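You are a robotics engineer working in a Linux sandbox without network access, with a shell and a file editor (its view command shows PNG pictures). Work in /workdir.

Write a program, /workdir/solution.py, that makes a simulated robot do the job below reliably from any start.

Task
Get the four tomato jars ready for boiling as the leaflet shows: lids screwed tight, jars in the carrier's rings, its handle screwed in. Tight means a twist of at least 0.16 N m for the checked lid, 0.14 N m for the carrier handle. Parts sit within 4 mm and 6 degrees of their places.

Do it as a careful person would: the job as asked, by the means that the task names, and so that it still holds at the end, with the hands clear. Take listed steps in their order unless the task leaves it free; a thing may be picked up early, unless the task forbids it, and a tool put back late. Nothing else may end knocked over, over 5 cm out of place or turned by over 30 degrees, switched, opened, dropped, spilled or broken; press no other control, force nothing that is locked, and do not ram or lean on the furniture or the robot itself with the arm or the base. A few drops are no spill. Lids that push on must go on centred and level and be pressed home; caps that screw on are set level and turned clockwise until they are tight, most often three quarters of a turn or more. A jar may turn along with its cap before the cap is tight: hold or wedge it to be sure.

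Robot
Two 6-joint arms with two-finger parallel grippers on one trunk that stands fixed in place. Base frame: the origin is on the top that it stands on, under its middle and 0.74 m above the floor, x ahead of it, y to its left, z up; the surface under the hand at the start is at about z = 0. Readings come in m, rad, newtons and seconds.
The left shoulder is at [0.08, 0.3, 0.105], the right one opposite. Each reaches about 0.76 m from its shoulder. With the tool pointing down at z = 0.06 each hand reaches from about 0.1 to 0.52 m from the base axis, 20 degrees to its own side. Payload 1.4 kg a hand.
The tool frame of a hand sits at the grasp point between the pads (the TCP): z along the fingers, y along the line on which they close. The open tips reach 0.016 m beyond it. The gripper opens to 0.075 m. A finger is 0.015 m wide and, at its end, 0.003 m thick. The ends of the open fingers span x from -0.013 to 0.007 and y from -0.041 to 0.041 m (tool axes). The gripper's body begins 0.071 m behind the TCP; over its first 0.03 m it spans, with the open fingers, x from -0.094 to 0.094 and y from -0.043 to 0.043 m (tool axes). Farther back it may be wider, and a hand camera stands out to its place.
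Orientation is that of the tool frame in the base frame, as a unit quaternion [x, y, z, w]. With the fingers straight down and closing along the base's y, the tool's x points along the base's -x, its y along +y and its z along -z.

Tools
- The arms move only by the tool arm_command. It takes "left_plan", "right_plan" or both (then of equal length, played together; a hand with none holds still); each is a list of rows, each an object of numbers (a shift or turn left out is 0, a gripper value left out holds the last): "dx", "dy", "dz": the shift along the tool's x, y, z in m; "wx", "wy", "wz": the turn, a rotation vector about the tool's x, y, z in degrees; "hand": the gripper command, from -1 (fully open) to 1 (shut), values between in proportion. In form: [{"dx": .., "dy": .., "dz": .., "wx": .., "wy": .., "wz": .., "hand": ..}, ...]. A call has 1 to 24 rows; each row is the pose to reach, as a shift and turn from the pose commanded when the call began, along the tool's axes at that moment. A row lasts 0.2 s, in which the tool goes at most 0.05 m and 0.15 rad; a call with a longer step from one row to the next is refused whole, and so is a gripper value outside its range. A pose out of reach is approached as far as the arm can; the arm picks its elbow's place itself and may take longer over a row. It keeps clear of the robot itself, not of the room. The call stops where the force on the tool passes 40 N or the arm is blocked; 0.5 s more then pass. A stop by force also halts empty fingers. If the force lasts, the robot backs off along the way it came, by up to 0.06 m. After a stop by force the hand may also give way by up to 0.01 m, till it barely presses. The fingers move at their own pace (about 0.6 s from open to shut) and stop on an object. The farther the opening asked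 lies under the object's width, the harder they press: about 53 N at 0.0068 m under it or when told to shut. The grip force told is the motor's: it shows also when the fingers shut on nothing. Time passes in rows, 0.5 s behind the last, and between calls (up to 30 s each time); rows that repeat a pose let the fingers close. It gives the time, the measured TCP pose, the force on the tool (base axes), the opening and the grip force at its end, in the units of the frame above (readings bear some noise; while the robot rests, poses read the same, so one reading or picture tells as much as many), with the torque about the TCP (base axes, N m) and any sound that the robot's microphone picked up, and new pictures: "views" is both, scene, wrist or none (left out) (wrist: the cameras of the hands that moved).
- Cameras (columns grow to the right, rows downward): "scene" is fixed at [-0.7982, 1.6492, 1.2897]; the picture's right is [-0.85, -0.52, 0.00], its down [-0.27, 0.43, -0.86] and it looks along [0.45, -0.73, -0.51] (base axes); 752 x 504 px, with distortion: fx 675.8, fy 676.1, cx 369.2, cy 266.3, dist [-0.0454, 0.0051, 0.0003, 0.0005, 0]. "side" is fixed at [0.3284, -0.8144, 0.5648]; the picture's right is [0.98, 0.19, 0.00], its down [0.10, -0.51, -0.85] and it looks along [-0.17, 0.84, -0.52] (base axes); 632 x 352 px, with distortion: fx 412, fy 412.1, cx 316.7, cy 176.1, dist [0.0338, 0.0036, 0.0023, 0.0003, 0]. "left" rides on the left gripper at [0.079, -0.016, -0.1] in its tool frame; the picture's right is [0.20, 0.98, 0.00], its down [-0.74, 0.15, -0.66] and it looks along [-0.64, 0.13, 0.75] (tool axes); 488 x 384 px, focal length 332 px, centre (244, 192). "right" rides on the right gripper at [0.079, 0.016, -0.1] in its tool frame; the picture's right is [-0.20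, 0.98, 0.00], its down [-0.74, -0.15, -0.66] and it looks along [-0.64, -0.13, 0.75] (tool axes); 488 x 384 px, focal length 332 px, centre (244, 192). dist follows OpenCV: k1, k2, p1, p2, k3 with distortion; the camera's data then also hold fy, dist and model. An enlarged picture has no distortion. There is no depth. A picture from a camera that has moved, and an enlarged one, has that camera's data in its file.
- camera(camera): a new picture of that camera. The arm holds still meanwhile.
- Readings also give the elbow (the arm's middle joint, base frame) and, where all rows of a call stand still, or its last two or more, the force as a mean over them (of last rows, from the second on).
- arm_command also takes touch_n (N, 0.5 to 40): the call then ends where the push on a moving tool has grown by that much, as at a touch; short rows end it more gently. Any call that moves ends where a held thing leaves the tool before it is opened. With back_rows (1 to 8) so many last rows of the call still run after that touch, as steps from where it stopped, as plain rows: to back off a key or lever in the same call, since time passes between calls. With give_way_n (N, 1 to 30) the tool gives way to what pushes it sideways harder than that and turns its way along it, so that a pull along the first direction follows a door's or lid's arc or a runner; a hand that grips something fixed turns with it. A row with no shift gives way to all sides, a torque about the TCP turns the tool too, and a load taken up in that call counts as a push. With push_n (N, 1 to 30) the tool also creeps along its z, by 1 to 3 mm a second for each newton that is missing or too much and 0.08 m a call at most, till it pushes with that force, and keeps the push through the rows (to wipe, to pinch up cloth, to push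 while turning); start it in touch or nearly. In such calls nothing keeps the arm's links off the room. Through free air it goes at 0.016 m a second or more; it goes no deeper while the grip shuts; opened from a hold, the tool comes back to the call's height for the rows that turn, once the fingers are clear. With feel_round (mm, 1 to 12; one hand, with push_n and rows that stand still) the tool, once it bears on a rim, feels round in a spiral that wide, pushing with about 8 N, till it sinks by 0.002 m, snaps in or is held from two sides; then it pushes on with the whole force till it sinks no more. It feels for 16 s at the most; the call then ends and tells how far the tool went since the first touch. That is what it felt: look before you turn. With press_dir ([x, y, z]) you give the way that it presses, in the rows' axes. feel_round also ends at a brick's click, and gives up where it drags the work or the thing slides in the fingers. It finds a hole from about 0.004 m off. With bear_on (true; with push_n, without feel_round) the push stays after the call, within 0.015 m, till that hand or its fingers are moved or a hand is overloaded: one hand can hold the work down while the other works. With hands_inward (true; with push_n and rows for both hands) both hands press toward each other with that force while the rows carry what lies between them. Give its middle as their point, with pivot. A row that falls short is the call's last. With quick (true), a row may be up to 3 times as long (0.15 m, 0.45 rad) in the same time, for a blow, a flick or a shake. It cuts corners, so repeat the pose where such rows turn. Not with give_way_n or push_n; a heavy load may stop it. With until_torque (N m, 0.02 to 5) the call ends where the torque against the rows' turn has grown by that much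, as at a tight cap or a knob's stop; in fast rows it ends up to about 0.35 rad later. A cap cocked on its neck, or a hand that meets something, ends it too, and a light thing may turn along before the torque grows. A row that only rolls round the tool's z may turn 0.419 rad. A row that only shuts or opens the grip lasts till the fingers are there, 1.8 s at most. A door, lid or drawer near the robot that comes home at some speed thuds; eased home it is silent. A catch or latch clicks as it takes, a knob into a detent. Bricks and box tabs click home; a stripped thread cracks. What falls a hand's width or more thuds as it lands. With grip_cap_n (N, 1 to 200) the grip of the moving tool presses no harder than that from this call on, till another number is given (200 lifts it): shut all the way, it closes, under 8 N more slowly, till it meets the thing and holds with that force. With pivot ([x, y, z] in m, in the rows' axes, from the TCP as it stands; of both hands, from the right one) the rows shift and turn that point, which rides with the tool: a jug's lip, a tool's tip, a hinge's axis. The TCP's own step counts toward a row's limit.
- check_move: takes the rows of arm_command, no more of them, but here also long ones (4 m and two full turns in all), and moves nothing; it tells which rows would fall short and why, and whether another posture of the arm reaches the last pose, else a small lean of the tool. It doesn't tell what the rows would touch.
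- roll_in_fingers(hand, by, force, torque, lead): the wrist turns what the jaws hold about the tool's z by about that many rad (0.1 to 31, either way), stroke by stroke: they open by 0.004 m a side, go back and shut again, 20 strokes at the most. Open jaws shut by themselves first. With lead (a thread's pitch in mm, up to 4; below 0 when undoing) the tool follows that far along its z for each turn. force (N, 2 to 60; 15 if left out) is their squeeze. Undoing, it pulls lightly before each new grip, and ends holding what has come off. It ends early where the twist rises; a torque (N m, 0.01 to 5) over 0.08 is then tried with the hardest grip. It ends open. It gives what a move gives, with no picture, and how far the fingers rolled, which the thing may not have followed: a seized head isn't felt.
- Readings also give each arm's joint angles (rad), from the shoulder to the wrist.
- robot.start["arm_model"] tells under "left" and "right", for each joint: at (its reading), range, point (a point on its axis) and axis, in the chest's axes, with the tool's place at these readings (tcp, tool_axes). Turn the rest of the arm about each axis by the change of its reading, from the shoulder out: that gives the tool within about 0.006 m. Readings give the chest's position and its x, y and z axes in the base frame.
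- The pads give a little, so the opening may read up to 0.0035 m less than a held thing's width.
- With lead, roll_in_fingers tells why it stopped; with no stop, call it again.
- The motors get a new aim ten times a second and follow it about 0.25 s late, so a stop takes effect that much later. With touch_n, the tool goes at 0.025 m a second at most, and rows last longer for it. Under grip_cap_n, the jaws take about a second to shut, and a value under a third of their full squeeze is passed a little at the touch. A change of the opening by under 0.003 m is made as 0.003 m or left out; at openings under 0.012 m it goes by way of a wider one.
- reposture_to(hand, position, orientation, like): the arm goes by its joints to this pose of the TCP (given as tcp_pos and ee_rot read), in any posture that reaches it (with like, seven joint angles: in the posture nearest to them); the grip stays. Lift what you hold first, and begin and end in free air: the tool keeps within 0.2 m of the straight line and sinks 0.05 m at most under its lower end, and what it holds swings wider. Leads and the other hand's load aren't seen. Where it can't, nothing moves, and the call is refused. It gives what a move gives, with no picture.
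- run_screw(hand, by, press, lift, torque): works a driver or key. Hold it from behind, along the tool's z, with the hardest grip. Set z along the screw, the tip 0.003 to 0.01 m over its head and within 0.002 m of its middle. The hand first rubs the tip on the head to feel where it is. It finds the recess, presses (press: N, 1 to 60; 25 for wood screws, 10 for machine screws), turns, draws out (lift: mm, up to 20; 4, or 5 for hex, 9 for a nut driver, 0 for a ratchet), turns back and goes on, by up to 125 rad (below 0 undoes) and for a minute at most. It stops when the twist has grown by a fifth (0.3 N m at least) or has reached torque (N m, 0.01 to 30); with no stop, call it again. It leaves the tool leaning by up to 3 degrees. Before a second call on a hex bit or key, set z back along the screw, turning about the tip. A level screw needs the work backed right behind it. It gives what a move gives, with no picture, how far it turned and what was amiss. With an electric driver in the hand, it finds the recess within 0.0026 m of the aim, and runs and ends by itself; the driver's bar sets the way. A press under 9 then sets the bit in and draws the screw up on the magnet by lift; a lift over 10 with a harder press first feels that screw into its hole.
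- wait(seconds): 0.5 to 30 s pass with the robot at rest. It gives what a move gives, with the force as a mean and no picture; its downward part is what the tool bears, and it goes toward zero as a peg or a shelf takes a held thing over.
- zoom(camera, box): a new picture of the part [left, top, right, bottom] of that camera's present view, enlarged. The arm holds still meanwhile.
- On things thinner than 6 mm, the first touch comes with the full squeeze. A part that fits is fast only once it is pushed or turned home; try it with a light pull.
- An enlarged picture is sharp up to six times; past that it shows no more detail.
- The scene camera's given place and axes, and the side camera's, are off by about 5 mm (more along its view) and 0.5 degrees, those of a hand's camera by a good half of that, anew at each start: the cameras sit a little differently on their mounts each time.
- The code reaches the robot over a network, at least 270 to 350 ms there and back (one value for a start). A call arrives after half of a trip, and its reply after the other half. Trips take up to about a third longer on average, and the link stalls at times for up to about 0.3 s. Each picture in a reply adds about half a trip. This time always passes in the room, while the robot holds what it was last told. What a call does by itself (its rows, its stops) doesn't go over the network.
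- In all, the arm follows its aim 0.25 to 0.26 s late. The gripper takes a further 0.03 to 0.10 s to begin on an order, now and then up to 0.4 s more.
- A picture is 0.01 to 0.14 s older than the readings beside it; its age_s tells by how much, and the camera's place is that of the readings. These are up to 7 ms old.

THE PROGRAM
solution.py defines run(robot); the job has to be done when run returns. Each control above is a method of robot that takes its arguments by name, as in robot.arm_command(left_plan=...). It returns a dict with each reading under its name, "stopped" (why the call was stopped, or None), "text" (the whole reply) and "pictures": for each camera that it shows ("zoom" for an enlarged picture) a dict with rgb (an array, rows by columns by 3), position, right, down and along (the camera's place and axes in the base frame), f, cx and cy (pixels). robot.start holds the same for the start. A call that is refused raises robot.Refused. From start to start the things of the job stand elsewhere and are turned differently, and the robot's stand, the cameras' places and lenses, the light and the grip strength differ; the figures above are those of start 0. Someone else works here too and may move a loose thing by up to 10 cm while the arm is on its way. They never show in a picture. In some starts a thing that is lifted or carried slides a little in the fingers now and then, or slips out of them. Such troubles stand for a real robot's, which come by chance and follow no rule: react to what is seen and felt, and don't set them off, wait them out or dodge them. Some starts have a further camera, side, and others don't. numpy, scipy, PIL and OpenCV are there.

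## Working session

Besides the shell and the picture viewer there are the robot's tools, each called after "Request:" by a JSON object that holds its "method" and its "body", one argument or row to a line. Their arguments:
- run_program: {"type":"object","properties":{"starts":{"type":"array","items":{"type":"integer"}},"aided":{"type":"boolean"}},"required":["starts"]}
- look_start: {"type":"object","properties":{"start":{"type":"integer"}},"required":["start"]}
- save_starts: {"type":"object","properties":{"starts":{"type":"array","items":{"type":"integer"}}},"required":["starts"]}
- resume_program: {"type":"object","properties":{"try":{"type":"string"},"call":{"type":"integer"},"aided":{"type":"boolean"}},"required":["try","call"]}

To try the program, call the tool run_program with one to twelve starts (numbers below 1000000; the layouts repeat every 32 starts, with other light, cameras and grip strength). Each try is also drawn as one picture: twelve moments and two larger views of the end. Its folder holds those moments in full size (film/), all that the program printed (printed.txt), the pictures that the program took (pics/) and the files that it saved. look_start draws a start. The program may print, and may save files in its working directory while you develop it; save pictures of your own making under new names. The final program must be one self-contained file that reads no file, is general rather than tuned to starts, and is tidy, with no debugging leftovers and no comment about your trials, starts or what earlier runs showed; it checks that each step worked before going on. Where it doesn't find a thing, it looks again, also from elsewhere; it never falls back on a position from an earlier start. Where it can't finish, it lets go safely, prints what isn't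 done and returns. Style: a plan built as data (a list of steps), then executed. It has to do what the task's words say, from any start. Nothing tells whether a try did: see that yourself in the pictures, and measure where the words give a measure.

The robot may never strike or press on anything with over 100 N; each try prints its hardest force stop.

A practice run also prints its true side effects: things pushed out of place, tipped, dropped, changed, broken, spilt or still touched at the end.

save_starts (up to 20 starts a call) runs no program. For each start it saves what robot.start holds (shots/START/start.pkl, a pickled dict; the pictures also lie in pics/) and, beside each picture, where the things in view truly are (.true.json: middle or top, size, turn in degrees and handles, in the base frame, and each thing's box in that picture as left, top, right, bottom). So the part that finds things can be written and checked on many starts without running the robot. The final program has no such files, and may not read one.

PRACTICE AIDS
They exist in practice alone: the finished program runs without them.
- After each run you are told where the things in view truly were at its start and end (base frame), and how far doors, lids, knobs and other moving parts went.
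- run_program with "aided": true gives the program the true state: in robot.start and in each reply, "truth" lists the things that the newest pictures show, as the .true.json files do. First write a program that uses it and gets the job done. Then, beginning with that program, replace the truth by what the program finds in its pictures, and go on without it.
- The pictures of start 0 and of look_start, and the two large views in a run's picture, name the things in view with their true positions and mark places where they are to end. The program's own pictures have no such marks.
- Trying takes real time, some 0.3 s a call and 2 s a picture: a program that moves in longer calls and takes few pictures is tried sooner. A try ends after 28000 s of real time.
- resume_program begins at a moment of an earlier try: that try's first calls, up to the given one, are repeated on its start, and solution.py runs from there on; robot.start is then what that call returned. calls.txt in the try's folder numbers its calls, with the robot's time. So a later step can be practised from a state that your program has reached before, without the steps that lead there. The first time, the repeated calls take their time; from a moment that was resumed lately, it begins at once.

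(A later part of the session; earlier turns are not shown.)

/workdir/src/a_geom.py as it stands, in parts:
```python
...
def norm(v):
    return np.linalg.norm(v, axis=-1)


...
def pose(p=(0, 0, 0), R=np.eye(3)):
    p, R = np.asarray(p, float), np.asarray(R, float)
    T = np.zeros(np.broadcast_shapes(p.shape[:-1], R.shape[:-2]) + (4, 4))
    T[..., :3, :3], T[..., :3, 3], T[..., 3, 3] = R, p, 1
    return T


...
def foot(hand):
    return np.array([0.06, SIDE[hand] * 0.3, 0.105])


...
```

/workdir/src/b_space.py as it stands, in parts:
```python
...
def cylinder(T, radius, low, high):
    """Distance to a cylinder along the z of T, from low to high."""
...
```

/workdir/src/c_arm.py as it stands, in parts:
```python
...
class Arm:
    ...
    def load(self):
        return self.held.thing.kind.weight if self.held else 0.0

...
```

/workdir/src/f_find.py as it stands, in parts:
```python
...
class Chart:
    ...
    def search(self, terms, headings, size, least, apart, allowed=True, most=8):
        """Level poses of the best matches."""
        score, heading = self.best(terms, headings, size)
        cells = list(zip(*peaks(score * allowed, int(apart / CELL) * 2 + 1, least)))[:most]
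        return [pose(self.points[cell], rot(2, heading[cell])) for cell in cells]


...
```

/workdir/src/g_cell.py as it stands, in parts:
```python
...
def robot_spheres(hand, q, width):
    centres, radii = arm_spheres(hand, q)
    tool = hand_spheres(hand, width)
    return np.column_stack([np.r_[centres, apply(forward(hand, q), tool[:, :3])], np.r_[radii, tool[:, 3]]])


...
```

```bash
cd /workdir && cat src/i_skill.py src/j_main.py
```

```text
from h_plan import *  # DEV
# ---------------------------------------------------------------------------
# Picking up, setting down and screwing
# ---------------------------------------------------------------------------


def best_hold(cell, arm, thing, places, grip, rise=LIFT):
    """The best of these places for a grip, and the tool's pose there."""
    T, cost = holds(cell, arm, thing, places, grip, rise)
    if np.isinf(cost.min()):
        raise Trouble(f"the {arm.hand} arm has no room for the {thing.kind.name}")
    return places[cost.argmin()], T[cost.argmin()]


def same_hold(T, place, grip):
    """The tool's pose for a grip on a part at this place that is turned most like T."""
    options = place @ turn(2, rad(np.arange(0, 360, 0.25))) @ grip.T
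    return options[norm((options - T)[:, :3, :3].reshape(-1, 9)).argmin()]


def room_above(cell, arm, T, rise):
    """A pose above T for the loaded hand: by rise at least, and above the jars if the arm can."""
    poses = lifted(T, np.arange(rise, max(rise, 0.17 - T[2, 3]) + 0.005, 0.01)[:, None])
    space = Space(arm, cell.shapes(arm), arm.width, arm.held.grip.carrying(arm.held.thing.kind))
    return poses[max(np.cumprod(space.rate(poses, 0.06)[1] > 0.004).sum() - 1, 0)]


def close_fingers(arm, grip, name):
    arm.set_grip(0)
    trace("closed", arm)  # DEV
    if not -0.005 < arm.width - grip.width < 0.002:
        arm.set_grip(grip.opening)
        raise Trouble(f"the fingers did not close on the {name} as they should")


def pick_up(cell, arm, thing, grip):
    """Take a part; tells False, with nothing touched, when a last look does not show it where it was."""
    name = thing.kind.name
    T = best_hold(cell, arm, thing, thing.T[None], grip)[1]
    cell.park(cell.other(arm))
    cell.go(arm, inverse(arm.hand, backed(T, grip.back))[0], grip.opening)
    view = cell.view(arm, thing.at, thing.kind.half + 0.03)
    if thing.in_sight(view) > 0.5:
        shown = follow_up(thing, thing.views + [view])
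        trace("last look", thing, shown)  # DEV
        if not shown and (thing.missed_at is None or norm(thing.at - thing.missed_at) > 0.005):
            thing.missed_at = thing.at
            return False
        T = same_hold(T, thing.T, grip)
    arm.settle(backed(T, grip.back), 0.002)
    met = arm.feel_toward(T, 9)
    if not met or norm((arm.T - T)[:3, 3]) < 0.004:
        arm.settle(T)
    trace("at grip", arm, T)  # DEV
    cell.misses.append(T)
    if norm((arm.T - T)[:3, 3]) > 0.004:
        raise Trouble(f"the fingers met something on their way to the {name}")
    close_fingers(arm, grip, name)
    cell.misses.pop()
    arm.held = Held(thing, grip.as_it_lies(inv(arm.T) @ thing.T))
    if arm.glide(room_above(cell, arm, arm.T, LIFT), 0.015):
        raise Trouble(f"the {name} did not come up")
    return True


def look_in_hand(cell, arm, base=None):
    """Measure anew how the held part sits in the fingers, and where the part below it is, as far as they show."""
    thing, grip = arm.held.thing, arm.held.grip
    view = cell.view(arm)
    thing.T = view.tool @ inv(grip.T)
    tilt = 0.12 if thing.kind is LID else 0.01
    shown = thing.kind is not HANDLE and thing.in_sight(view) > 0.4 and follow_up(thing, [view], [0.004, 0.004, tilt, tilt], 0.01)
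    if shown:
        arm.held.grip = grip.as_it_lies(inv(view.tool) @ thing.T)
    trace("in hand", thing, shown, untwist(grip.T @ inv(arm.held.grip.T)) * [1e3, 1e3, 1e3, 57, 57, 57])  # DEV
    if base is not None:
        view.hide(np.column_stack([apply(thing.T, np.r_[thing.kind.spheres[:, :3], [0 * Z]]), np.r_[thing.kind.spheres[:, 3], 0.012]]))
        if base.in_sight(view) > 0.35:
            shown = follow_up(base, [view], [0.003, 0.0005, 0.002, 0.002])
            trace("base", base, shown)  # DEV


def bring_over(cell, arm, places, rise, hover, base=None):
    """Bring the held part to hover over the best of these places, which go with the base; returns the tool's goal."""
    thing = arm.held.thing
    for _ in range(3):
        grip, was = arm.held.grip, base and base.at
        place, T = best_hold(cell, arm, thing, places, grip, rise)
        cell.go(arm, inverse(arm.hand, room_above(cell, arm, T, rise))[0])
        look_in_hand(cell, arm, base)
        if base is not None:
            places = place = pose((base.at - was) * [1, 1, 0]) @ place[None]
        if angle(grip.T[2, :3], arm.held.grip.T[2, :3]) < 0.06:
            break
    T = same_hold(T, place.reshape(4, 4), arm.held.grip)
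    arm.settle(raised(T, arm.T[2, 3] - T[2, 3]), 0.002, 2)
    if arm.glide(raised(T, hover), 0.012, **({"touch_n": 10} if rise > LIFT else {})):
        raise Trouble(f"the {thing.kind.name} met something on its way down")
    arm.settle(raised(T, hover), 0.0006, 4)
    trace("hover", arm, raised(T, hover))  # DEV
    return T


def pressing(arm, force):
    return {"push_n": force, "press_dir": [float(v) for v in -arm.T[2, :3]]}


def let_go(arm):
    thing, grip = arm.held.thing, arm.held.grip
    thing.T, thing.views, arm.held = arm.T @ inv(grip.T), [], None
    arm.set_grip(grip.opening)
    arm.aim = arm.read
    arm.glide(backed(thing.T @ grip.T, grip.back), 0.015)
    return thing


def put_down(cell, arm, places):
    """Put the held part on the best of these free places."""
    T = bring_over(cell, arm, places, LIFT, 0.012)
    met = arm.feel_toward(raised(T, -0.018))
    trace("down", arm, T, met)  # DEV
    if not met or arm.T[2, 3] - T[2, 3] > 0.012:
        cell.misses.append(T)
        raise Trouble(f"the {arm.held.thing.kind.name} did not come to rest where it should")
    let_go(arm)


def put_home(cell, arm, place, rise, rim, base=None):
    """Lower the held part into its seat; rim is how much higher it stands when it has missed."""
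    T = bring_over(cell, arm, place[None], rise, rim + 0.007, base)
    arm.feel_toward(raised(T, -0.012))
    trace("down", arm, T)  # DEV
    if arm.T[2, 3] - T[2, 3] > 0.4 * rim:
        arm.send(np.array([arm.aim] * 3), feel_round=6, **pressing(arm, 8))
        trace("felt", arm, T, arm.reply["text"])  # DEV
    if arm.T[2, 3] - T[2, 3] > 0.4 * rim:
        raise Trouble(f"the {arm.held.thing.kind.name} did not go into its place")
    return T


def fetch(cell, thing, goals, rise=LIFT, seat=True):
    """Take a part in such a grip that it can be brought to a goal, after putting it down as often as that needs."""
    for _ in range(6):
        arm = first_move(cell, thing, goals, rise, seat)[1] if thing.views else cell.nearer_arm(thing.at)
        if not cell.inspect(arm, thing, 3):
            raise Trouble(f"the {thing.kind.name} is no longer where it was")
        cost, arm, grip, place = first_move(cell, thing, goals, rise, seat)
        trace("plan", thing, round(cost, 2), arm.hand, (GRIPS[thing.kind] + CRAMPED_GRIPS[thing.kind]).index(grip), None if place is None else (place[:3, 3], place[:3, 2]))  # DEV
        if np.isinf(cost):
            break
        if pick_up(cell, arm, thing, grip):
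            if place is None:
                return arm
            put_down(cell, arm, place[None])
    raise Trouble(f"found no way to bring the {thing.kind.name} to its place")


def about(point, angles):
    """Turns about the upright axis through a point."""
    return pose(point) @ turn(2, angles) @ pose(-point)


def best_stroke(cell, thing, grips):
    """The arm, grip, first tool pose and length (rad) of the handiest clockwise stroke on an upright part."""
    best = np.inf, None
    for arm, grip in itertools.product(cell.arms, grips):
        T = pose(thing.at) @ turn(2, -np.arange(64) * np.pi / 32) @ grip.T
        space = Space(arm, cell.shapes(arm, [other for other in cell.things if other.seat == thing.seat], True), grip.opening)
        clear = np.minimum(space.rate(raised(T, -0.005), 0.04)[1], space.rate(backed(T, grip.back), 0.02)[1])
        ahead = clear[(np.arange(64)[:, None] + np.arange(23)) % 64]
        steps = np.cumprod(ahead > 0.004, 1).sum(1) - 1
        cost = np.where(steps > 3, 46 / np.maximum(steps, 1), np.inf) + grip.cost + ramp(ahead, 0.012, 0.004).mean(1)
        if cost.min() < best[0]:
            best = cost.min(), (arm, grip, T[cost.argmin()], steps[cost.argmin()] * np.pi / 32)
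    if best[1] is None:
        raise Trouble(f"no arm has room to turn the {thing.kind.name}")
    return best[1]


def stroke(arm, grip, length, push, torque):
    """Press the gripped part down and turn it clockwise; returns how far, and whether the torque ended it."""
    arm.send(np.array([arm.aim] * (3 + push // 7)), **pressing(arm, push))
    start = arm.T
    angles = np.linspace(0, -length, int(np.ceil(abs(length) / 0.1)) + 1)[1:]
    stopped = arm.play(about((start @ inv(grip.T))[:3, 3], angles) @ start, until_torque=torque, **pressing(arm, push))
    turned = start[:3, :3] @ arm.T[:3, :3].T
    trace("stroke", arm, round(float(np.degrees(np.arctan2(turned[1, 0], turned[0, 0])))), stopped and stopped[:60])  # DEV
    return np.arctan2(turned[1, 0], turned[0, 0]), bool(stopped) and "torque" in stopped


def tighten(cell, thing, grips, push, torque):
    """Screw a part down stroke by stroke until two strokes running end on the torque, and give it a last nip."""
    arm, grip, first, length = best_stroke(cell, thing, grips)
    trace("strokes", arm.hand, grips.index(grip), round(float(np.degrees(length))))  # DEV
    cell.park(cell.other(arm))
    cell.go(arm, inverse(arm.hand, backed(first, grip.back))[0], grip.opening)
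    arm.settle(backed(first, grip.back), 0.002)
    if arm.feel_toward(first, 9) and norm((arm.T - first)[:3, 3]) > 0.005:
        raise Trouble(f"the fingers met something on their way to the {thing.kind.name}")
    stops, total = 0, 0.0
    while not thing.tight and total < 5 * np.pi:
        arm.settle(first, 0.001)
        close_fingers(arm, grip, thing.kind.name)
        if stops < 2:
            turned, stopped = stroke(arm, grip, length, push if thing.turned > 1.0 else min(push, 12), torque)
            stops = stopped * (1 + stops * (turned < 0.6))
            thing.turned, total = thing.turned + turned, total + max(turned, 0.3)
        else:
            turned, thing.tight = stroke(arm, grip, min(length, 0.55), push, torque + 0.08)[0], True
        arm.send(raised(arm.aim, 0.0002 * push)[None], grip=1 - 2 * (grip.width + 0.011) / OPENING)
        arm.aim = arm.read
        arm.play(about(thing.at, np.linspace(-turned, -turned * thing.tight, int(turned * (not thing.tight) / 0.135) + 2)) @ first)
    arm.glide(backed(arm.T, grip.back), 0.015)
    if not thing.tight:
        raise Trouble(f"the {thing.kind.name} turns on and on")
from i_skill import *  # DEV
# ---------------------------------------------------------------------------
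# The steps of the job
# ---------------------------------------------------------------------------

JAR_Z = PLATE_H + JAR_H / 2
LID_SET_Z, LID_TIGHT_Z = 0.091, 0.087
HANDLE_SET_Z = PLATE_H + HANDLE_L / 2 + 0.004
STUD = "stud"
TRIES = 2
LID_TURN_GRIPS = [Grip(lean, 0.002, 0.0105, 2 * LID_R, 0.025, (lean / 22) ** 2) for lean in (0, 8, -8, 15, 22, 30, 38)]
KNOB_TURN_GRIPS = [Grip(lean, 0.058, 0.004, 2 * KNOB_R, 0.03, (lean / 30) ** 2) for lean in (0, 10, 20, 30, 40, 50)]


@contextlib.contextmanager
def reported(aim):
    """Print a trouble that comes up on the way to an aim, and go on."""
    try:
        yield
    except Trouble as trouble:
        print(f"Trying to {aim}: {trouble}.")
        trace("TROUBLE", aim, trouble)  # DEV


def ring_place(cell, seat, height):
    return pose(apply(cell.carrier, cell.rings[seat]) + height * Z)


def map_table(cell):
    """Find the carrier, calibrate both arms on it, and find all else."""
    for arm in cell.arms:
        if arm.T[2, 3] < 0.15:
            arm.follow([arm.q, arm.q - [0, 0.35, 0, 0, 0, 0]])
    views = cell.survey(0.12 * (cell.surveys > 0))
    sightings = list(filter(None, (sight_carrier(view, [0.3, 0], 0.28) for view in views if view.q[0] > 0)))
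    if not sightings:
        raise Trouble("did not find the carrier")
    guess = laid_flat(max(sightings, key=lambda sighting: sighting.holes.sum()).carrier())
    cell.carrier, cell.sightings = calibrate(cell.arms, sightings, guess)
    cell.calibrate_arms()
    for arm in cell.arms:
        arm.white = white_of([view for view in views if view.arm is arm])
    for view in views:
        view.refresh()
    cell.leaflet = find_leaflet(views)
    if cell.leaflet is None:
        raise Trouble("did not find the leaflet")
    cell.boards, cell.trivets = find_boards(views), find_trivet(views)
    find_parts(cell, views)
    jars = np.mean([jar.at for jar in cell.loose(JAR)] or [Y], 0)
    cell.rings = RINGS[np.argsort(-norm(apply(cell.carrier, RINGS) - foot(cell.nearer_arm(jars).hand)))]


def find_parts(cell, views):
    """Find the loose parts in these pictures; while some are missing, in new ones from other places."""
    cell.mapped = False
    for shaken in (0.12, 0.2):
        if cell.take_stock(views):
            break
        views = cell.survey(shaken)
    else:
        cell.take_stock(views)
    cell.mapped = True


def choose(cell, kind, goal, rise=LIFT):
    """The loose part to take next: of those that are easy to bring, the one nearest to the carrier."""
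    things = sorted(cell.loose(kind), key=lambda thing: norm(thing.at - cell.carrier[:3, 3]))
    if not things:
        raise Trouble(f"did not find a loose {kind.name}")
    costs = []
    for thing in things[:len(things) * (len(things) > 1)]:
        costs.append(first_move(cell, thing, goal[None], rise)[0])
        if costs[-1] < (2.5 if norm(thing.at - cell.carrier[:3, 3]) < 0.16 else 1) * RELAY_COST:
            return thing
    return things[np.argmin(costs or [0])]


def confirm(cell, arm, thing, place, seat, level_within, height_within):
    """Look whether a part that was let go sits upright in its place."""
    thing.T, thing.seat = place, seat
    there = cell.inspect(arm, thing, 3)
    off = thing.at - place[:3, 3]
    trace("confirm", thing, there, off * 1e3)  # DEV
    if not (there and norm(off[:2]) < level_within and abs(off[2]) < height_within and angle(thing.T[:3, 2], Z) < 0.1):
        thing.seat = None
        raise Trouble(f"the {thing.kind.name} does not sit in its place")
    thing.T = pose([*thing.at[:2], place[2, 3]])


def seat_jar(cell, seat):
    place = ring_place(cell, seat, JAR_Z)
    arm = fetch(cell, choose(cell, JAR, place), place[None], 0.04)
    put_home(cell, arm, place, LIFT, RING_TOP - PLATE_H)
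    confirm(cell, arm, let_go(arm), place, seat, 0.004, 0.008)


def set_lid(cell, seat):
    jar = cell.seated(JAR, seat)
    arm = fetch(cell, choose(cell, LID, pose([*jar.at[:2], LID_SET_Z])), pose([*jar.at[:2], LID_SET_Z])[None])
    put_home(cell, arm, pose([*jar.at[:2], LID_SET_Z]), LIFT, 0.006, jar)
    confirm(cell, arm, let_go(arm), pose([*jar.at[:2], LID_SET_Z]), seat, 0.004, 0.004)


def tighten_lid(cell, seat):
    lid = cell.seated(LID, seat)
    lid.T = pose([*lid.at[:2], LID_TIGHT_Z])
    tighten(cell, lid, LID_TURN_GRIPS, 30, 0.16)


def set_handle(cell, seat):
    place, rise = pose(cell.carrier[:3, 3] + HANDLE_SET_Z * Z), 0.095
    arm = fetch(cell, choose(cell, HANDLE, place, rise), place[None], rise)
    put_home(cell, arm, place, rise, 0.01)
    handle = let_go(arm)
    handle.T, handle.seat = place, seat


def tighten_handle(cell, seat):
    tighten(cell, cell.seated(HANDLE, seat), KNOB_TURN_GRIPS, 6, 0.16)


def unload(cell, arm):
    """Put what a hand holds on a free place; failing that, on whatever is under it."""
    thing = arm.held.thing
    for _ in range(3):
        with reported(f"put the {thing.kind.name} down"):
            if arm.held:
                arm.glide(room_above(cell, arm, arm.T, LIFT), 0.015)
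                put_down(cell, arm, np.concatenate([free_places(cell, thing, upright, 150) for upright in (True, False)
                                                    if thing.kind is not (HANDLE if upright else LID)]))
    if arm.held:
        arm.feel_toward(raised(arm.T, -arm.T[2, 3]))
        let_go(arm)


def clear_hands(cell):
    """Put down what is held, and draw both arms back."""
    for arm in cell.arms:
        with reported(f"clear the {arm.hand} hand"):
            if arm.held:
                unload(cell, arm)
            elif arm.T[2, 3] < 0.16:
                arm.set_grip(max(arm.width, min(arm.width + 0.016, OPENING)))
                ways = np.array([backed(arm.T, 0.05), backed(arm.T, 0.025), raised(arm.T, 0.03), arm.T])
                arm.glide(ways[np.argmax(arm.reach(ways)[1] > 0.01)], 0.015)
    for arm in cell.arms:
        with reported(f"draw the {arm.hand} arm back"):
            cell.park(arm)


def recover(cell):
    clear_hands(cell)
    if cell.rings is not None:
        cell.mapped = False
        find_parts(cell, cell.survey())


class Step:
    def __init__(self, name, act, done, *args):
        self.name, self.act, self.done, self.args = name, act, done, args
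        self.tries = 0


def make_plan():
    def placed(kind):
        return lambda cell, seat: cell.seated(kind, seat) is not None

    def tight(kind):
        return lambda cell, seat: placed(kind)(cell, seat) and cell.seated(kind, seat).tight
    plan = [Step("find the carrier and the parts", map_table, lambda cell: cell.rings is not None)]
    plan += [Step(f"stand jar {k + 1} in its ring", seat_jar, placed(JAR), k) for k in range(4)]
    for k in range(4):
        plan += [Step(f"set lid {k + 1} on its jar", set_lid, placed(LID), k),
                 Step(f"screw lid {k + 1} tight", tighten_lid, tight(LID), k)]
    return plan + [Step("set the handle on its stud", set_handle, placed(HANDLE), STUD),
                   Step("screw the handle tight", tighten_handle, tight(HANDLE), STUD)]


def carry_out(cell, plan):
    """Do the first step that is not done, again and again; returns the steps that remain."""
    while True:
        remaining = [step for step in plan if not step.done(cell, *step.args)]
        if not remaining or remaining[0].tries == TRIES:
            return remaining
        step = remaining[0]
        step.tries += 1
        trace("STEP", step.name)  # DEV
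        with reported(step.name):
            step.act(cell, *step.args)
            continue
        with reported("find the parts again"):
            recover(cell)


def run(robot):
    cell = Cell(robot)
    remaining = carry_out(cell, make_plan())
    clear_hands(cell)
    print("Not done: " + "; ".join(step.name for step in remaining) if remaining else "All done.")
```

```bash
cd /workdir && cat dev/devrun.py dev/dv.py dev/ev.py dev/ev2.py dev/lg.py dev/x1.py dev/x2.py dev/p1.py dev/p3.py; cat solution.py
```

```text
"""Development only: runs the job with logs, and can go on from a saved step."""
import os,sys,pickle,time,traceback,glob,io
import g_cell,h_plan,i_skill,j_main
from j_main import *
from rec import *
np.set_printoptions(precision=1,suppress=True,linewidth=250)
G={}
NAMES={'JAR':JAR,'LID':LID,'HANDLE':HANDLE}
class P(pickle.Pickler):
    def persistent_id(s,o):
        if isinstance(o,Rec): return 'robot'
        if isinstance(o,Kind): return o.name.upper()
        if isinstance(o,Sighting): return 'none'
class U(pickle.Unpickler):
    def persistent_load(s,k): return G.get('robot') if k=='robot' else NAMES.get(k)
def true_of(t):
    r=G['robot'];c=[x for x in (r.truth or []) if x['name'].split()[-1]==t.kind.name]
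    if not c: return ''
    x=min(c,key=lambda x:norm(t.at-x['centre']));return f" err{(t.at-x['centre'])*1e3} tt{x['tilt']} ty{x['yaw']:.0f}"
def fmt(w,prev):
    if isinstance(w,Thing): return f"{w.kind.name}{(w.at*1e3).round().astype(int)} t{np.degrees(angle(w.T[:3,2],Z)):.0f} h{np.degrees(np.arctan2(w.T[1,2],w.T[0,2])):.0f}"+true_of(w)
    if isinstance(w,Arm): return f"{w.hand[0]}{w.T[:3,3]*1e3} F{w.force} M{w.torque[2]:.2f} w{w.width*1e3:.1f} g{w.grip_force:.0f}"
    if isinstance(w,np.ndarray) and w.shape==(4,4) and isinstance(prev,Arm): return f"off{(prev.T-w)[:3,3]*1e3} {np.degrees(norm(untwist(inv(w)@prev.T)[3:])):.1f}deg"
    if isinstance(w,str) and '\n' in w: return ' | '.join(l for l in w.split('\n') if not l.startswith(('left_','right_','time_s','chest','truth','right joints','left joints')))[:400]
    if isinstance(w,tuple): return ' '.join(str(np.round(np.asarray(x)*1e3).astype(int)) for x in w)
    return str(w)
def trace(*words):
    r=G['robot'];n=G['base']+len(r.log)-1
    note(f"{r.t:6.1f} c{n} v{len(G['views'])}",*[fmt(w,p) for w,p in zip(words,(None,)+words)])
    if words[0] in('STEP','MARK'):
        with open(f'state_{r.t:.1f}.pkl','wb') as f: P(f).dump((G['cell'],n))
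        save()
def save():
    G['robot'].save();pickle.dump(G['views'],open('views.pkl','wb'))
for m in (g_cell,h_plan,i_skill,j_main): m.trace=trace
_view=Cell.view
def view(s,arm,*a):
    v=_view(s,arm,*a);G['views'].append(dict(hand=arm.hand,q=v.q,f=v.f,centre=v.centre,width=v.width,load=v.load,T=v.T,tool=v.tool,white=arm.white,n=len(G['robot'].log)-1,truth=G['robot'].truth,free=cv2.imencode('.png',v.free)[1],jpg=cv2.imencode('.jpg',v.rgb,[1,97,cv2.IMWRITE_JPEG_SAMPLING_FACTOR,cv2.IMWRITE_JPEG_SAMPLING_FACTOR_444])[1]));return v
Cell.view=view
def begin(robot):
    r=G['robot']=Rec(robot);G['views']=[];G['base']=0
    if robot.start.get('time_s',1)==0: cell=Cell(r)
    else:
        no=os.getcwd().split('start')[-1];f=sorted(glob.glob(f"/workdir/runs/*_start{no}/state_{robot.start['time_s']:.1f}.pkl"))[-1]
        cell,G['base']=U(open(f,'rb')).load()
    G['cell']=cell;return cell
def runner(job):
    def run(robot):
        cell=begin(robot)
        try: job(cell)
        except Exception: print(traceback.format_exc()[-600:]);note(traceback.format_exc())
        save();print('t %.0f cpu %.0f'%(G['robot'].t,time.process_time()))
    return run
@runner
def run(cell):
    remaining=carry_out(cell,make_plan());trace('MARK');clear_hands(cell)
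    print("Not done from: "+remaining[0].name if remaining else "All done.")
"""views of a dev run"""
import sys,pickle,glob,time;sys.path[:0]=['/workdir','/workdir/src','/workdir/dev']
from j_main import *
from mont import mont
np.set_printoptions(precision=2,suppress=True,linewidth=190)
class A: pass
def views(run):
    out=[]
    for i,d in enumerate(pickle.load(open(glob.glob(f'/workdir/runs/{run}/views.pkl')[0],'rb'))):
        v=View.__new__(View);v.__dict__.update(d);v.i=i;v.rgb=cv2.imdecode(d['jpg'],1);v.free=cv2.imdecode(d['free'],0);v.arm=A();v.arm.white=d['white'];v.arm.hand=d['hand'];out.append(v)
    return out
def over(v,things=(),mask=True):
    im=np.ascontiguousarray(v.rgb[...,::-1]).copy()
    if mask: cv2.drawContours(im,cv2.findContours(v.free,cv2.RETR_LIST,cv2.CHAIN_APPROX_NONE)[0],-1,(255,200,0),1)
    for t in things:
        for p,_ in outline(t.model,apply(inv(t.T),v.T[:3,3])):
            for u in v.project(apply(t.T,p)): cv2.circle(im,(int(round(u[0])),int(round(u[1]))),1,(0,255,0),-1)
    return im
if __name__=='__main__':
    ims=[];lab=[]
    for a in sys.argv[2:]:
        r,ns=a.split(':');V=views(r.replace('_','_start'))
        for n in eval('np.r_[%s]'%ns.replace('-',':')): ims.append(over(V[n]));lab.append(f'{r} {n}')
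    c=int(sys.argv[1]);mont(ims,c,'/workdir/v/a.png',min(488,1500//c),lab)
"""true relative turn of each lid on its jar, and the handle's history"""
import pickle,sys,glob,numpy as np
def ev(run,hist=False):
    L=pickle.load(open(run+'/log.pkl','rb'));S={};H=[];last=None
    for e in L:
        T=e.get('truth')
        if not T or not e['pictures']: continue
        J=[x for x in T if x['name']=='tomato jar' and x['tilt']<5]
        C=[x for x in T if x['name']=='jar carrier']
        for x in T:
            if x['name']=='checked lid' and 0.08<x['centre'][2]<0.095:
                for j in J:
                    if np.hypot(*(np.array(j['centre'])-x['centre'])[:2])<0.005:
                        k=[k for k in S if np.hypot(*(np.array(k)-j['centre'][:2]))<0.02] or [tuple(j['centre'][:2])]
                        S.setdefault(k[0],[]).append((x['centre'][2],x['yaw']-j['yaw'],x['tilt']))
            if x['name']=='carrier handle' and x['tilt']<40:
                h=(x['centre'],x['yaw'],x['tilt'],C and C[0]['centre'][:2],C and C[0]['yaw'])
                if h[:3]!=last: H.append((e['n'],)+h)
                last=h[:3]
    out=[]
    for k,v in S.items():
        v=[a for a in v if a[0]<0.0915]
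        out.append(f"z{v[0][0]*1e3:.0f}>{v[-1][0]*1e3:.0f}:{(v[0][1]-v[-1][1])%360:.0f}"+(f"t{v[-1][2]}" if v[-1][2] else ''))
    print(run.split('/')[-1],' '.join(out))
    if hist:
        for h in H: print('  ',h)
if __name__=='__main__':
    for r in sorted(glob.glob(f'/workdir/runs/{sys.argv[1]}*')): ev(r,len(sys.argv)>2)
"""per stroke: true turn of lid on jar, jar's turn, torque reading"""
import pickle,sys,glob,numpy as np
for run in sorted(glob.glob(f'/workdir/runs/{sys.argv[1]}*')):
    L=pickle.load(open(run+'/log.pkl','rb'));print(run[-11:],end='');cur=None
    def st(e,p):
        T=e['truth'];l=min((x for x in T if x['name']=='checked lid'),key=lambda x:np.linalg.norm(x['centre']-p));j=min((x for x in T if x['name']=='tomato jar'),key=lambda x:np.linalg.norm(np.array(x['centre'])[:2]-p[:2]))
        return l,j
    for a,e in zip(L,L[1:]):
        if 'until_torque' in e['args']:
            h='left' if 'left_plan' in e['args'] else 'right';p=np.array(e[h+'_tcp_pos'])
            if p[2]>0.12: continue
            (l0,j0),(l,j)=st(a,p),st(e,p)
            if cur is None or np.linalg.norm(np.array(j['centre'])-cur)>0.02: cur=np.array(j['centre']);r0=l0['yaw']-j0['yaw'];print('\n  ',h[0],end=' ')
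            s=e['stopped'] or ''
            print(f"{(r0-l['yaw']+j['yaw'])%360:.0f}/j{(j0['yaw']-j['yaw']+20)%360-20:.0f}{'T' if 'torque' in s else 'F' if s else ''}({a[h+'_torque'][2]:.2f},{e[h+'_torque'][2]:.2f})",end=' ')
    print()
import pickle,sys,numpy as np
np.set_printoptions(precision=1,suppress=True,linewidth=250)
L=pickle.load(open(f"/workdir/runs/{sys.argv[1].replace('_','_start')}/log.pkl",'rb'))
for e in eval('L[%s]'%sys.argv[2]):
    a=e['args'];h='left' if 'left_plan' in a else 'right'
    if e['name']!='arm_command': print(e['n'],e['name']);continue
    if 'refused' in e: print(e['n'],e['refused']);continue
    t=' | '.join(l for l in e['text'].split('\n') if not l.startswith(('left_','right_','time_s','chest','truth','right joints','left joints')))[:260]
    r=a[h+'_plan'];print(e['n'],h[0],len(r),np.array([r[-1][k]*m for k,m in zip(('dx','dy','dz','wx','wy','wz'),(1e3,)*3+(1,)*3)]),r[0].get('hand',''),[k for k in a if 'plan' not in k and k!='press_dir'],np.array(e[h+'_tcp_pos'])*1e3,e[h+'_force'],e[h+'_torque'][2],e[h+'_width'],t)
from devrun import *
def truth(r,p):
    T=r.truth;l=min((x for x in T if x['name']=='checked lid'),key=lambda x:norm(x['centre']-p));j=min((x for x in T if x['name']=='tomato jar'),key=lambda x:norm(np.array(x['centre'])[:2]-p[:2]));c=[x for x in T if x['name']=='jar carrier'][0]
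    return l,j,c
@runner
def run(cell):
    r=G['robot']
    for seat in range(4):
        lid=cell.seated(LID,seat);(arm,grip,first,length),(helper,brace,B)=plan_turning(cell,lid,LID_TURN_GRIPS,cell.seated(JAR,seat))
        for a in cell.arms: cell.park(a)
        r.camera(camera='scene');l0,j0,c0=truth(r,lid.at)
        def show(tag,a):
            l,j,c=truth(r,lid.at);print(tag,f"rel{(l0['yaw']-j0['yaw']-l['yaw']+j['yaw']+90)%360-90:.0f} jar{(j0['yaw']-j['yaw']+90)%360-90:.0f} t{j['tilt']} lid{(np.array(l['centre'])-l0['centre'])*1e3} car{(np.array(c['centre'])-c0['centre'])[:2]*1e3}{c['yaw']-c0['yaw']:.0f} F{a.force} M{a.torque[2]:.2f} h{(helper.T-B)[:3,3]@inward*1e3:.1f}",(a.reply['stopped'] or '')[25:70],[l for l in a.reply['text'].split('\n') if 'sound' in l or 'short' in l])
        inward=unit((lid.at-B[:3,3])*[1,1,0]);off=pose(-0.005*inward)@B
        print('seat',seat,arm.hand,np.degrees(length),inward)
        cell.go(helper,inverse(helper.hand,backed(off,brace.back))[0],brace.opening);helper.settle(backed(off,brace.back),0.002);helper.feel_toward(off,6);helper.settle(off,0.0015)
        cell.go(arm,inverse(arm.hand,backed(first,grip.back))[0],grip.opening);arm.settle(backed(first,grip.back),0.002);arm.feel_toward(first,9);arm.settle(first,0.001);close_fingers(arm,grip,'lid')
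        arm.send(np.array([arm.aim]*7),bear_on=True,**pressing(arm,25));show('pressed',arm)
        helper.send(np.array([helper.aim]*7),bear_on=True,push_n=[8,8,12,6][seat],press_dir=[float(v) for v in inward@helper.T[:3,:3]]);show('braced',helper)
        if seat==0: r.camera(camera='side')
        start=arm.T;a=0
        while a<length-0.1:
            A=np.r_[a+0.07,a+0.14,a+0.14,a+0.14,a+0.14];a+=0.14
            s=arm.play(pose((arm.T-start)[2,3]*Z)@about(lid.at,-A)@start,bear_on=True,**pressing(arm,25));show(f'{np.degrees(a):.0f}',arm)
            if s or arm.torque[2]>[0.36,0.45,0.6,0.36][seat]: break
        helper.glide(pose(-0.012*inward)@B,0.01);show('unbraced',helper)
        arm.send(raised(arm.aim,0.005)[None],grip=1-2*(grip.width+0.011)/OPENING);arm.aim=arm.read;arm.glide(backed(arm.T,0.03));show('end',arm)
        cell.park(arm);helper.glide(backed(helper.T,0.03))
from devrun import *
import re
def rows(arm,Q):
    st=untwist(inv(arm.aim)@forward(arm.hand,Q))*np.r_[np.ones(3),np.full(3,np.degrees(1))]
    return [dict(zip(("dx","dy","dz","wx","wy","wz"),map(float,s))) for s in st]
def body(h,q):
    S=robot_spheres(h,q,OPENING);return min((m(S[:,:3])-S[:,3]).min() for m in MAST+[cylinder(pose(foot(OTHER[h])),0.04,-0.1,0.04)])
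def mutual(h,q,qo):
    A,B=robot_spheres(h,q,OPENING),robot_spheres(OTHER[h],qo,OPENING);return (norm(A[:,None,:3]-B[:,:3])-A[:,3:]-B[:,3]).min()
@runner
def run(cell):
    r=G['robot'];rng=np.random.default_rng(int(os.getcwd().split('start')[-1]));out=[]
    def tool(h,p,maxlean):
        while True:
            T=pose(p())@turn(2,rng.uniform(0,6.3))@turn(1,np.pi-rng.uniform(-maxlean,maxlean))@turn(0,rng.uniform(-.3,.3))
            q,s=inverse(h,T)
            if s>0.08 and Space(cell.arms[h=='right'],[level(0)]).clearance(q)[0]>0.005: return q
    while len(out)<330:
        kind=len(out)%3;arm=cell.arms[rng.integers(2)];h=arm.hand;o=cell.other(arm);qo=PARK
        if kind==0: q=tool(h,lambda:rng.uniform([-.05,-.25,.03],[.2,.25,.35]),1.4);f=lambda q:min(body(h,q),mutual(h,q,qo))
        elif kind==1: q=tool(h,lambda:rng.uniform([-.05,-.35,.03],[.3,.35,.35]),1.2);f=lambda q:min(body(h,q)+.03,mutual(h,q,qo))
        else:
            c=rng.uniform([.22,-.1,.05],[.4,.1,.05]);qo=tool(o.hand,lambda:c+rng.uniform(-.03,.03,3)+[0,0,.02],1.1);q=tool(h,lambda:c+rng.uniform(-.02,.02,3)+[0,0,.045],.8);f=lambda q:mutual(h,q,qo)
        if f(q)>0: continue
        q0=HOME-[0,.35,0,0,0,0];u=np.linspace(0,1,101);P=q0+(q-q0)*u[:,None];c=np.array([f(p) for p in P]);a,b=np.argmax(c<.07),np.argmax(c<-.005)
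        if a<3 or b<=a: continue
        U=np.r_[0,0,0,np.linspace(0,u[a],5)[1:],np.linspace(u[a],u[b],18)[1:]];Q=q0+(q-q0)*U[:,None];Qo=HOME+(qo-HOME)*np.minimum(np.arange(1,25)/4,1)[:,None]
        if (inverse(h,forward(h,Q))[1]<.03).any(): continue
        try: t=r.check_move(**{h+'_plan':rows(arm,Q),o.hand+'_plan':rows(o,Qo)})['text']
        except r.Refused as e: t='REFUSED '+str(e)
        out.append((kind,h,Q,qo,t))
        if len(out)<4: print(t[:300])
    pickle.dump(out,open('probe.pkl','wb'))
"""offline: plan all moves for the 32 layouts"""
import sys,json,pickle,time;sys.path[:0]=['/workdir/src']
from j_main import *
np.set_printoptions(precision=2,suppress=True,linewidth=190)
class R: pass
def make(s,seed=0):
    r=R();r.start=pickle.load(open(f'/workdir/shots/{s}/start.pkl','rb'));c=Cell(r);rng=np.random.default_rng(s+100*seed)
    th=json.load(open(f'/workdir/shots/{s}/pics/000_scene.true.json'))['things'];n=lambda k:[t for t in th if t['name']==k]
    flat=lambda t,d=0:pose([*t['centre'][:2],0],rot(2,rad(t['yaw']+d)))
    c.carrier=flat(n('jar carrier')[0]);lf=n('preserves leaflet');c.leaflet=pose([lf[0]['centre'][0]-.094,lf[0]['centre'][1],0]) if lf else pose([.5,.127,0])
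    c.boards=[flat(t,90) for t in n('jar board')+n('lid board')];c.trivets=[pose([t['centre'][0]-.09,t['centre'][1],0]) for t in n('trivet base')];c.mapped=True
    for k,name in ((LID,'checked lid'),(JAR,'tomato jar'),(HANDLE,'carrier handle')):
        for t in sorted(n(name),key=lambda t:t['tilt']):
            best=None
            for i in range(30):
                T=pose(t['centre'])@turn(2,rad(t['yaw']-90) if k is JAR and seed==0 else rng.uniform(0,6.28))@turn(1,rad(t['tilt']));P=apply(T,k.spheres[:,:3]);d=min((sh(P)-k.spheres[:,3]).min() for sh in c.obstacles()+c.supports()+[cylinder(pose(foot(h)),.04,-.2,0) for h in SIDE])
                if best is None or d>best[0]: best=d,T
                if d>-.002: break
            c.things.append(Thing(k,best[1]))
    for a in c.arms: a.read=forward(a.hand,a.read_joints(PARK))
    c.rings=RINGS[np.argsort(-norm(apply(c.carrier,RINGS)-foot('left')))];return c
def move(c,t,goal,rise,log):
    for i in range(5):
        cost,arm,g,pl=first_move(c,t,goal[None],rise)
        if np.isinf(cost): log.append('NOPLAN%s'%t.at);return
        log[-1]+=f"{arm.hand[0]}{np.degrees(np.arctan2(g.T[0,2],-g.T[2,2])):.0f}{'' if pl is None else '^' if pl[2,2]>.8 else '_'}"+(f'({cost:.1f})' if pl is None and cost>1.6 else '')
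        A=best_hold(c,arm,t,t.T[None],g)[1];q=lambda T:inverse(arm.hand,T)[0]
        if Space(arm,c.shapes(arm)+[level(.012)]).route(PARK,q(backed(A,g.back)),.022) is None: log[-1]+='!r0'
        arm.held=Held(t,g);P=goal if pl is None else pl;r=rise if pl is None else LIFT;B=best_hold(c,arm,t,P[None],g,r)[1];arm.width=g.width
        if Space(arm,c.shapes(arm)+[level(.012)],g.width,g.carrying(t.kind)).route(q(room_above(c,arm,A,LIFT)),q(room_above(c,arm,B,r)),.022) is None: log[-1]+='!r1'
        arm.held=None;arm.width=OPENING;t.T=P
        if pl is None: return
def strokes(c,t,G):
    try: a,g,T,l=best_stroke(c,t,G);return f"/{a.hand[0]}{np.degrees(np.arctan2(g.T[0,2],-g.T[2,2])):.0f}:{np.degrees(l):.0f}"
    except Trouble: return '/NONE'
if __name__=='__main__':
  for s in eval(sys.argv[1]):
    c=make(s,int(sys.argv[2]));log=[];t0=time.time()
    for kind,z in ((JAR,JAR_Z),(LID,LID_SET_Z)):
        for k in range(4):
            g=ring_place(c,k,z);t=choose(c,kind,g);log.append('');move(c,t,g,LIFT,log);t.T=g;t.seat=k
            if kind is LID: t.T=ring_place(c,k,LID_TIGHT_Z);log[-1]+=strokes(c,t,LID_TURN_GRIPS)
        log.append('|')
    t=c.loose(HANDLE)[0];g=pose(c.carrier[:3,3]+HANDLE_SET_Z*Z);log.append('');move(c,t,g,.095,log);t.T=g;t.seat=STUD;log[-1]+=strokes(c,t,KNOB_TURN_GRIPS)
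    print(s,' '.join(log),'%.0fs'%(time.time()-t0),flush=True)
from p1 import *
import h_plan
def lean(g): return f"{np.degrees(np.arctan2(g.T[0,2],-g.T[2,2])):.0f}"
info=[]
h_plan.trace=lambda *w:info.append(w)
out_=float(sys.argv[2])
h_plan.BRACES=[Grip(l,h-out_/np.tan(rad(abs(l))),TIP+out_/np.sin(rad(abs(l))),2*JAR_R,0.03,(65-abs(l))/50+20*(h+0.008),play=0.008) for l in (45,52,59,66,-45,-52,-59,-66) for h in (-0.008,0.002)]
TG=[Grip(l,0.002,0.0115,2*LID_R,0.025,(l/30)**2,play=0.012) for l in (0,8,-8,15,22,30,38,45)]
for s in eval(sys.argv[1]):
    c=make(s,0);t0=time.time();out=[]
    for k,j in enumerate(c.loose(JAR)): j.T=ring_place(c,k,JAR_Z);j.seat=k
    for k,l in enumerate(sorted(c.loose(LID),key=lambda t:norm(t.at-c.carrier[:3,3]))):
        l.T=ring_place(c,k,LID_TIGHT_Z);l.seat=k
        (a,g,T,ln),h=plan_turning(c,l,TG,c.seated(JAR,k))
        out.append(f"{a.hand[0]}{lean(g)}:{np.degrees(ln):.0f}/"+(f"{lean(h[1])}({info[-1][1]:.1f})" if h else f"NONE{info[-1][2]-1}"))
    print(s,*out,'%.0fs'%(time.time()-t0),flush=True)
import sys
sys.path[:0]=['/workdir/src','/workdir/dev']
from x2 import run
```

```bash
cd /workdir/dev && cat rec.py && cat > t39.py <<'E'
import sys,pickle,re;sys.path[:0]=['/workdir/src','/workdir/dev']
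from x2 import *
np.set_printoptions(precision=2,suppress=True,linewidth=200)
D=pickle.load(open('/workdir/runs/018_start15/probe.pkl','rb'))
import collections
print(collections.Counter((k,re.sub(r'[\d.,]+','',t.split('(')[-1])[:70]) for k,h,Q,qo,t in D))
for k,h,Q,qo,t in D[:6]: print(k,h,t)
E
python3 t39.py
```

```text
"""Development only: a robot wrapper that logs every call."""
import pickle,time,sys,builtins
class Rec:
    def __init__(s,robot):
        s._r=robot;s.start=robot.start;s.Refused=robot.Refused;s.log=[];s.tag='';s.truth=robot.start.get('truth');s.t=0
        s._add('start',{},robot.start,0)
    def _add(s,name,k,r,wall):
        e={a:b for a,b in r.items() if a!='pictures'}
        e['pictures']={c:{a:b for a,b in p.items() if a!='rgb'} for c,p in r.get('pictures',{}).items()}
        e.update(name=name,args=k,wall=wall,tag=s.tag,n=len(s.log));s.log.append(e)
        if r.get('truth'): s.truth=r['truth']
        s.t=r.get('time_s',s.t)
    def __getattr__(s,name):
        def f(**k):
            t=time.time()
            try: r=getattr(s._r,name)(**k)
            except s.Refused as e:
                s._add(name,k,{'refused':str(e)},0);raise
            s._add(name,k,r,time.time()-t);return r
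        return f
    def save(s): pickle.dump(s.log,open('log.pkl','wb'))
_f=None
def note(*a):
    global _f
    if _f is None: _f=open('notes.txt','w',buffering=1)
    print(*a,file=_f)
Counter({(0, 'every row is in reach'): 73, (2, 'every row is in reach'): 69, (1, "row : the arm would meet the robot's body; short by  m and  rad; no cl"): 50, (2, 'row : the arm would meet the other arm; short by  m and  rad; another '): 40, (1, 'row : the arm would meet the other arm; short by  m and  rad; another '): 34, (0, 'row : the arm would meet the other arm; short by  m and  rad; another '): 27, (1, 'row : the arm would meet the other arm; short by  m and  rad; no clear'): 16, (1, 'every row is in reach'): 6, (1, ' is at the shoulder); short by  m and  rad; no clear posture reaches t'): 4, (0, "row : the arm would meet the robot's body; short by  m and  rad; no cl"): 4, (0, ' is at the shoulder); short by  m and  rad; another posture of the arm'): 4, (0, 'row : the arm would meet the other arm; short by  m and  rad; no clear'): 2, (2, ' is at the shoulder); short by  m and  rad; another posture of the arm'): 1})
0 right every row is in reach
1 left left hand would fall short: row 22, 23, 24 (row 22: the arm would meet the other arm; short by 0.005 m and 0.017 rad; another posture of the arm reaches the last pose)
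2 left every row is in reach
0 right every row is in reach
1 left left hand would fall short: row 19, 20, 21, 22, 23, 24 (row 19: the arm would meet the robot's body; short by 0.008 m and 0.017 rad; no clear posture reaches the last pose from here)
2 left left hand would fall short: row 21, 22, 23, 24 (row 21: the arm would meet the other arm; short by 0.003 m and 0.017 rad; another posture of the arm reaches the last pose)
```

```bash
cd /workdir/dev && cat > t39.py <<'E'
import sys,pickle,re;sys.path[:0]=['/workdir/src','/workdir/dev']
from x2 import *
np.set_printoptions(precision=1,suppress=True,linewidth=200)
D=pickle.load(open('/workdir/runs/018_start15/probe.pkl','rb'))
nF=2*len(FINGER)
def nm(i): return ['wr0','wr1','wr2','el0','fa','fa','fa','fa','ua','ua','ua','ua','el'][i] if i<13 else 'fing' if i<13+nF else 'palm' if i<13+nF+12 else 'motor' if i<13+nF+16 else 'cam'
def det(h,q,qo):
    A,B=robot_spheres(h,q,OPENING),robot_spheres(OTHER[h],qo,OPENING);d=norm(A[:,None,:3]-B[:,:3])-A[:,3:]-B[:,3];i,j=np.unravel_index(d.argmin(),d.shape)
    m=[(m(A[:,:3])-A[:,3]) for m in MAST+[cylinder(pose(foot(OTHER[h])),0.04,-0.1,0.04)]];m=np.array(m);k,l=np.unravel_index(m.argmin(),m.shape)
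    return d.min()*1e3,nm(i),nm(j),m.min()*1e3,['m0','m1','foot'][k],nm(l),A[l,:3]*1e3
rows=[]
for k,h,Q,qo,t in D:
    m=re.search(r'(\w+) hand would fall short: row (\d+).*?\(row \d+: (.*?);',t)
    if m and 'meet' in m.group(3):
        n=int(m.group(2))-1
        rows.append((m.group(3)[-9:],k,m.group(1)==h,n,det(h,Q[n-1],qo)))
    elif not m: rows.append(('free',k,True,23,det(h,Q[23],qo)))
import collections
for why in ('other arm',"ot's body",'free'):
    R=[r for r in rows if r[0]==why];print(why,len(R))
    G=collections.defaultdict(list)
    for r in R:
        d=r[4]
        if why=='other arm' or why=='free' and d[0]<d[3]: G[(d[1],d[2])].append(round(d[0]))
        else: G[(d[4],d[5])].append((round(d[3])))
    for k,v in G.items(): print('  ',k,sorted(v))
print([ (r[1],r[2],r[3],r[4]) for r in rows if r[0]=='other arm' and r[4][0]>30][:12])
E
python3 t39.py
```

```text
other arm 119
   ('wr0', 'ua') [-3, -2, -1, -1, 1, 2, 6, 10, 14, 15, 18, 20, 34, 34, 50]
   ('fing', 'wr0') [-2, -1, 0, 1, 1, 3, 4, 5, 6, 7, 7, 8, 8, 9, 9, 10, 10, 10, 10, 11, 12, 12, 16]
   ('wr0', 'el0') [21, 26, 31, 33, 37, 37, 42, 43, 44, 69]
   ('fing', 'el0') [29, 34, 36, 38, 41]
   ('fing', 'ua') [-3, -3, -3, -2, -1, 0, 1, 1, 1, 2, 2, 2, 3, 3, 4, 4, 6, 8, 10, 11, 12, 13, 13, 13, 14, 16, 29, 31]
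   ('cam', 'wr0') [-3, -3, -3, -2, -2, 1, 2, 2, 2, 2, 2]
   ('wr0', 'el') [3, 5, 6, 10, 13, 16, 20, 22, 22, 28, 38, 44, 98]
   ('cam', 'ua') [3]
   ('fing', 'el') [10, 16, 23, 25, 32]
   ('cam', 'el') [6, 20]
   ('cam', 'motor') [-3, -2]
   ('palm', 'wr0') [2]
   ('fing', 'fing') [7]
   ('motor', 'wr0') [0]
   ('cam', 'wr2') [-2]
ot's body 54
   ('foot', 'fing') [8, 19, 21, 23]
   ('m0', 'fing') [-16, -14, -14, -13, -13, -13, -8, -8, -8, -5, 0, 10]
   ('m1', 'palm') [-26, -25, -24, -19]
   ('m1', 'cam') [-27, -27, -20, -20, -20, -19, -18, -16, -15, -14, -14]
   ('m1', 'fing') [-19, -18, -17, -16, -16, -16, -16, -14, -12, -12, -11, -11, -10, -10, -7, -6, -5]
   ('m1', 'wr0') [-28, -20]
   ('m0', 'cam') [-25, -9]
   ('m1', 'motor') [-9]
   ('m1', 'wr2') [-28]
free 148
   ('m1', 'wr0') [-36, -35, -10, -9, -8, -7, -7, -6, -5]
   ('fing', 'fing') [-8, -8, -7, -7, -7, -6, -6, -6, -6, -5, -5, -5, -5, -5, -5, -5, -5]
   ('m1', 'cam') [-9, -9, -8, -8, -8, -8, -8, -7, -7, -7, -7, -7, -7, -7, -6, -6, -6, -5, -5, -5, -5, -5]
   ('cam', 'wr0') [-7, -6, -6]
   ('wr0', 'ua') [-12, -11, -10, -9, -7, -6]
   ('m1', 'fing') [-10, -10, -9, -9, -9, -9, -8, -8, -8, -8, -7, -7, -7, -7, -7, -6, -6, -6, -6, -5]
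   ('fing', 'palm') [-8, -7, -7, -7, -7, -7, -7, -6, -6, -6, -6, -6, -5, -5]
   ('fing', 'wr0') [-5]
   ('m1', 'wr2') [-8]
   ('cam', 'motor') [-8, -7, -5]
   ('fing', 'cam') [-13, -7, -6, -6, -5, -5, -5]
   ('palm', 'fing') [-6, -5, -5]
   ('m0', 'cam') [-6, -6, -5]
   ('palm', 'cam') [-7, -7, -6, -5, -5, -5]
   ('m0', 'fing') [-11, -10, -8, -8, -7, -7, -7, -6, -6, -6, -6, -6]
   ('m0', 'palm') [-7]
   ('fing', 'motor') [-6, -6]
   ('motor', 'cam') [-9, -6]
   ('m1', 'palm') [-9]
   ('m1', 'motor') [-5]
   ('palm', 'wr0') [-7, -6, -5]
   ('wr0', 'wr1') [-8, -6]
   ('motor', 'wr1') [-7]
   ('cam', 'ua') [-6]
   ('palm', 'palm') [-6]
   ('cam', 'fing') [-6, -5]
   ('cam', 'cam') [-5]
   ('m1', 'wr1') [-9]
   ('cam', 'palm') [-7]
   ('wr0', 'wr2') [-8]
[(0, True, 15, (np.float64(43.522905566254124), 'wr0', 'el0', np.float64(31.357730091356533), 'm1', 'cam', array([ 39.5,  23. , 243.1]))), (1, True, 13, (np.float64(38.19460109616966), 'fing', 'el0', np.float64(104.5197789634537), 'm1', 'cam', array([100. ,  25.7, 301.7]))), (1, True, 15, (np.float64(33.50631336809279), 'fing', 'el0', np.float64(62.37237426365265), 'm1', 'cam', array([ 57.6, -26.4, 293.7]))), (1, True, 16, (np.float64(37.727640846669324), 'wr0', 'el', np.float64(10.85712407158522), 'm1', 'wr1', array([ 12.1,  33.5, 338. ]))), (1, True, 12, (np.float64(43.09967098346712), 'wr0', 'el0', np.float64(0.02659660321081489), 'm1', 'cam', array([  6.9, -21.5, 239.3]))), (0, True, 12, (np.float64(40.95263803502695), 'fing', 'el0', np.float64(45.685208002120575), 'm1', 'cam', array([ 48.8,  30.2, 257.3]))), (0, True, 18, (np.float64(68.5101804392702), 'wr0', 'el0', np.float64(17.439523702510343), 'm1', 'fing', array([ 16.8, -20.1, 246.6]))), (0, True, 17, (np.float64(31.026741618545636), 'fing', 'ua', np.float64(29.183803712913928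), 'm1', 'cam', array([ 37.7, -49.4, 196.3]))), (0, True, 15, (np.float64(37.384691248620896), 'wr0', 'el0', np.float64(34.673770120891525), 'm1', 'cam', array([ 43.8, -50.9, 195.1]))), (1, True, 14, (np.float64(33.38953881555285), 'wr0', 'el0', np.float64(17.450413025850484), 'm1', 'cam', array([ -7.6,  60.9, 258.4]))), (0, True, 20, (np.float64(42.295283268072055), 'wr0', 'el0', np.float64(9.462655088907114), 'm1', 'cam', array([ 24.8,  11.2, 221.8]))), (1, True, 13, (np.float64(36.614707823519275), 'wr0', 'el0', np.float64(12.866804993572924), 'm1', 'cam', array([  9.7, -39.8, 247.2])))]
```

```bash
cd /workdir && ls v | head -50; ls runs; ls pics | head; ls start0/pics
```

```text
a.png
b.png
003_start8
004_start22
004_start24
005_start25
006_start25
007_start2
007_start29
007_start3
007_start7
008_start15
008_start22
009_start15
010_start15
011_start15
012_start15
013_start0
013_start16
013_start20
013_start24
013_start27
013_start29
013_start6
013_start8
014_start14
014_start15
014_start22
014_start8
015_start14
015_start15
015_start22
015_start8
016_start15
017_start15
018_start15
000_left.json
000_left.png
000_right.json
000_right.png
000_scene.json
000_scene.png
000_side.json
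000_side.png
```

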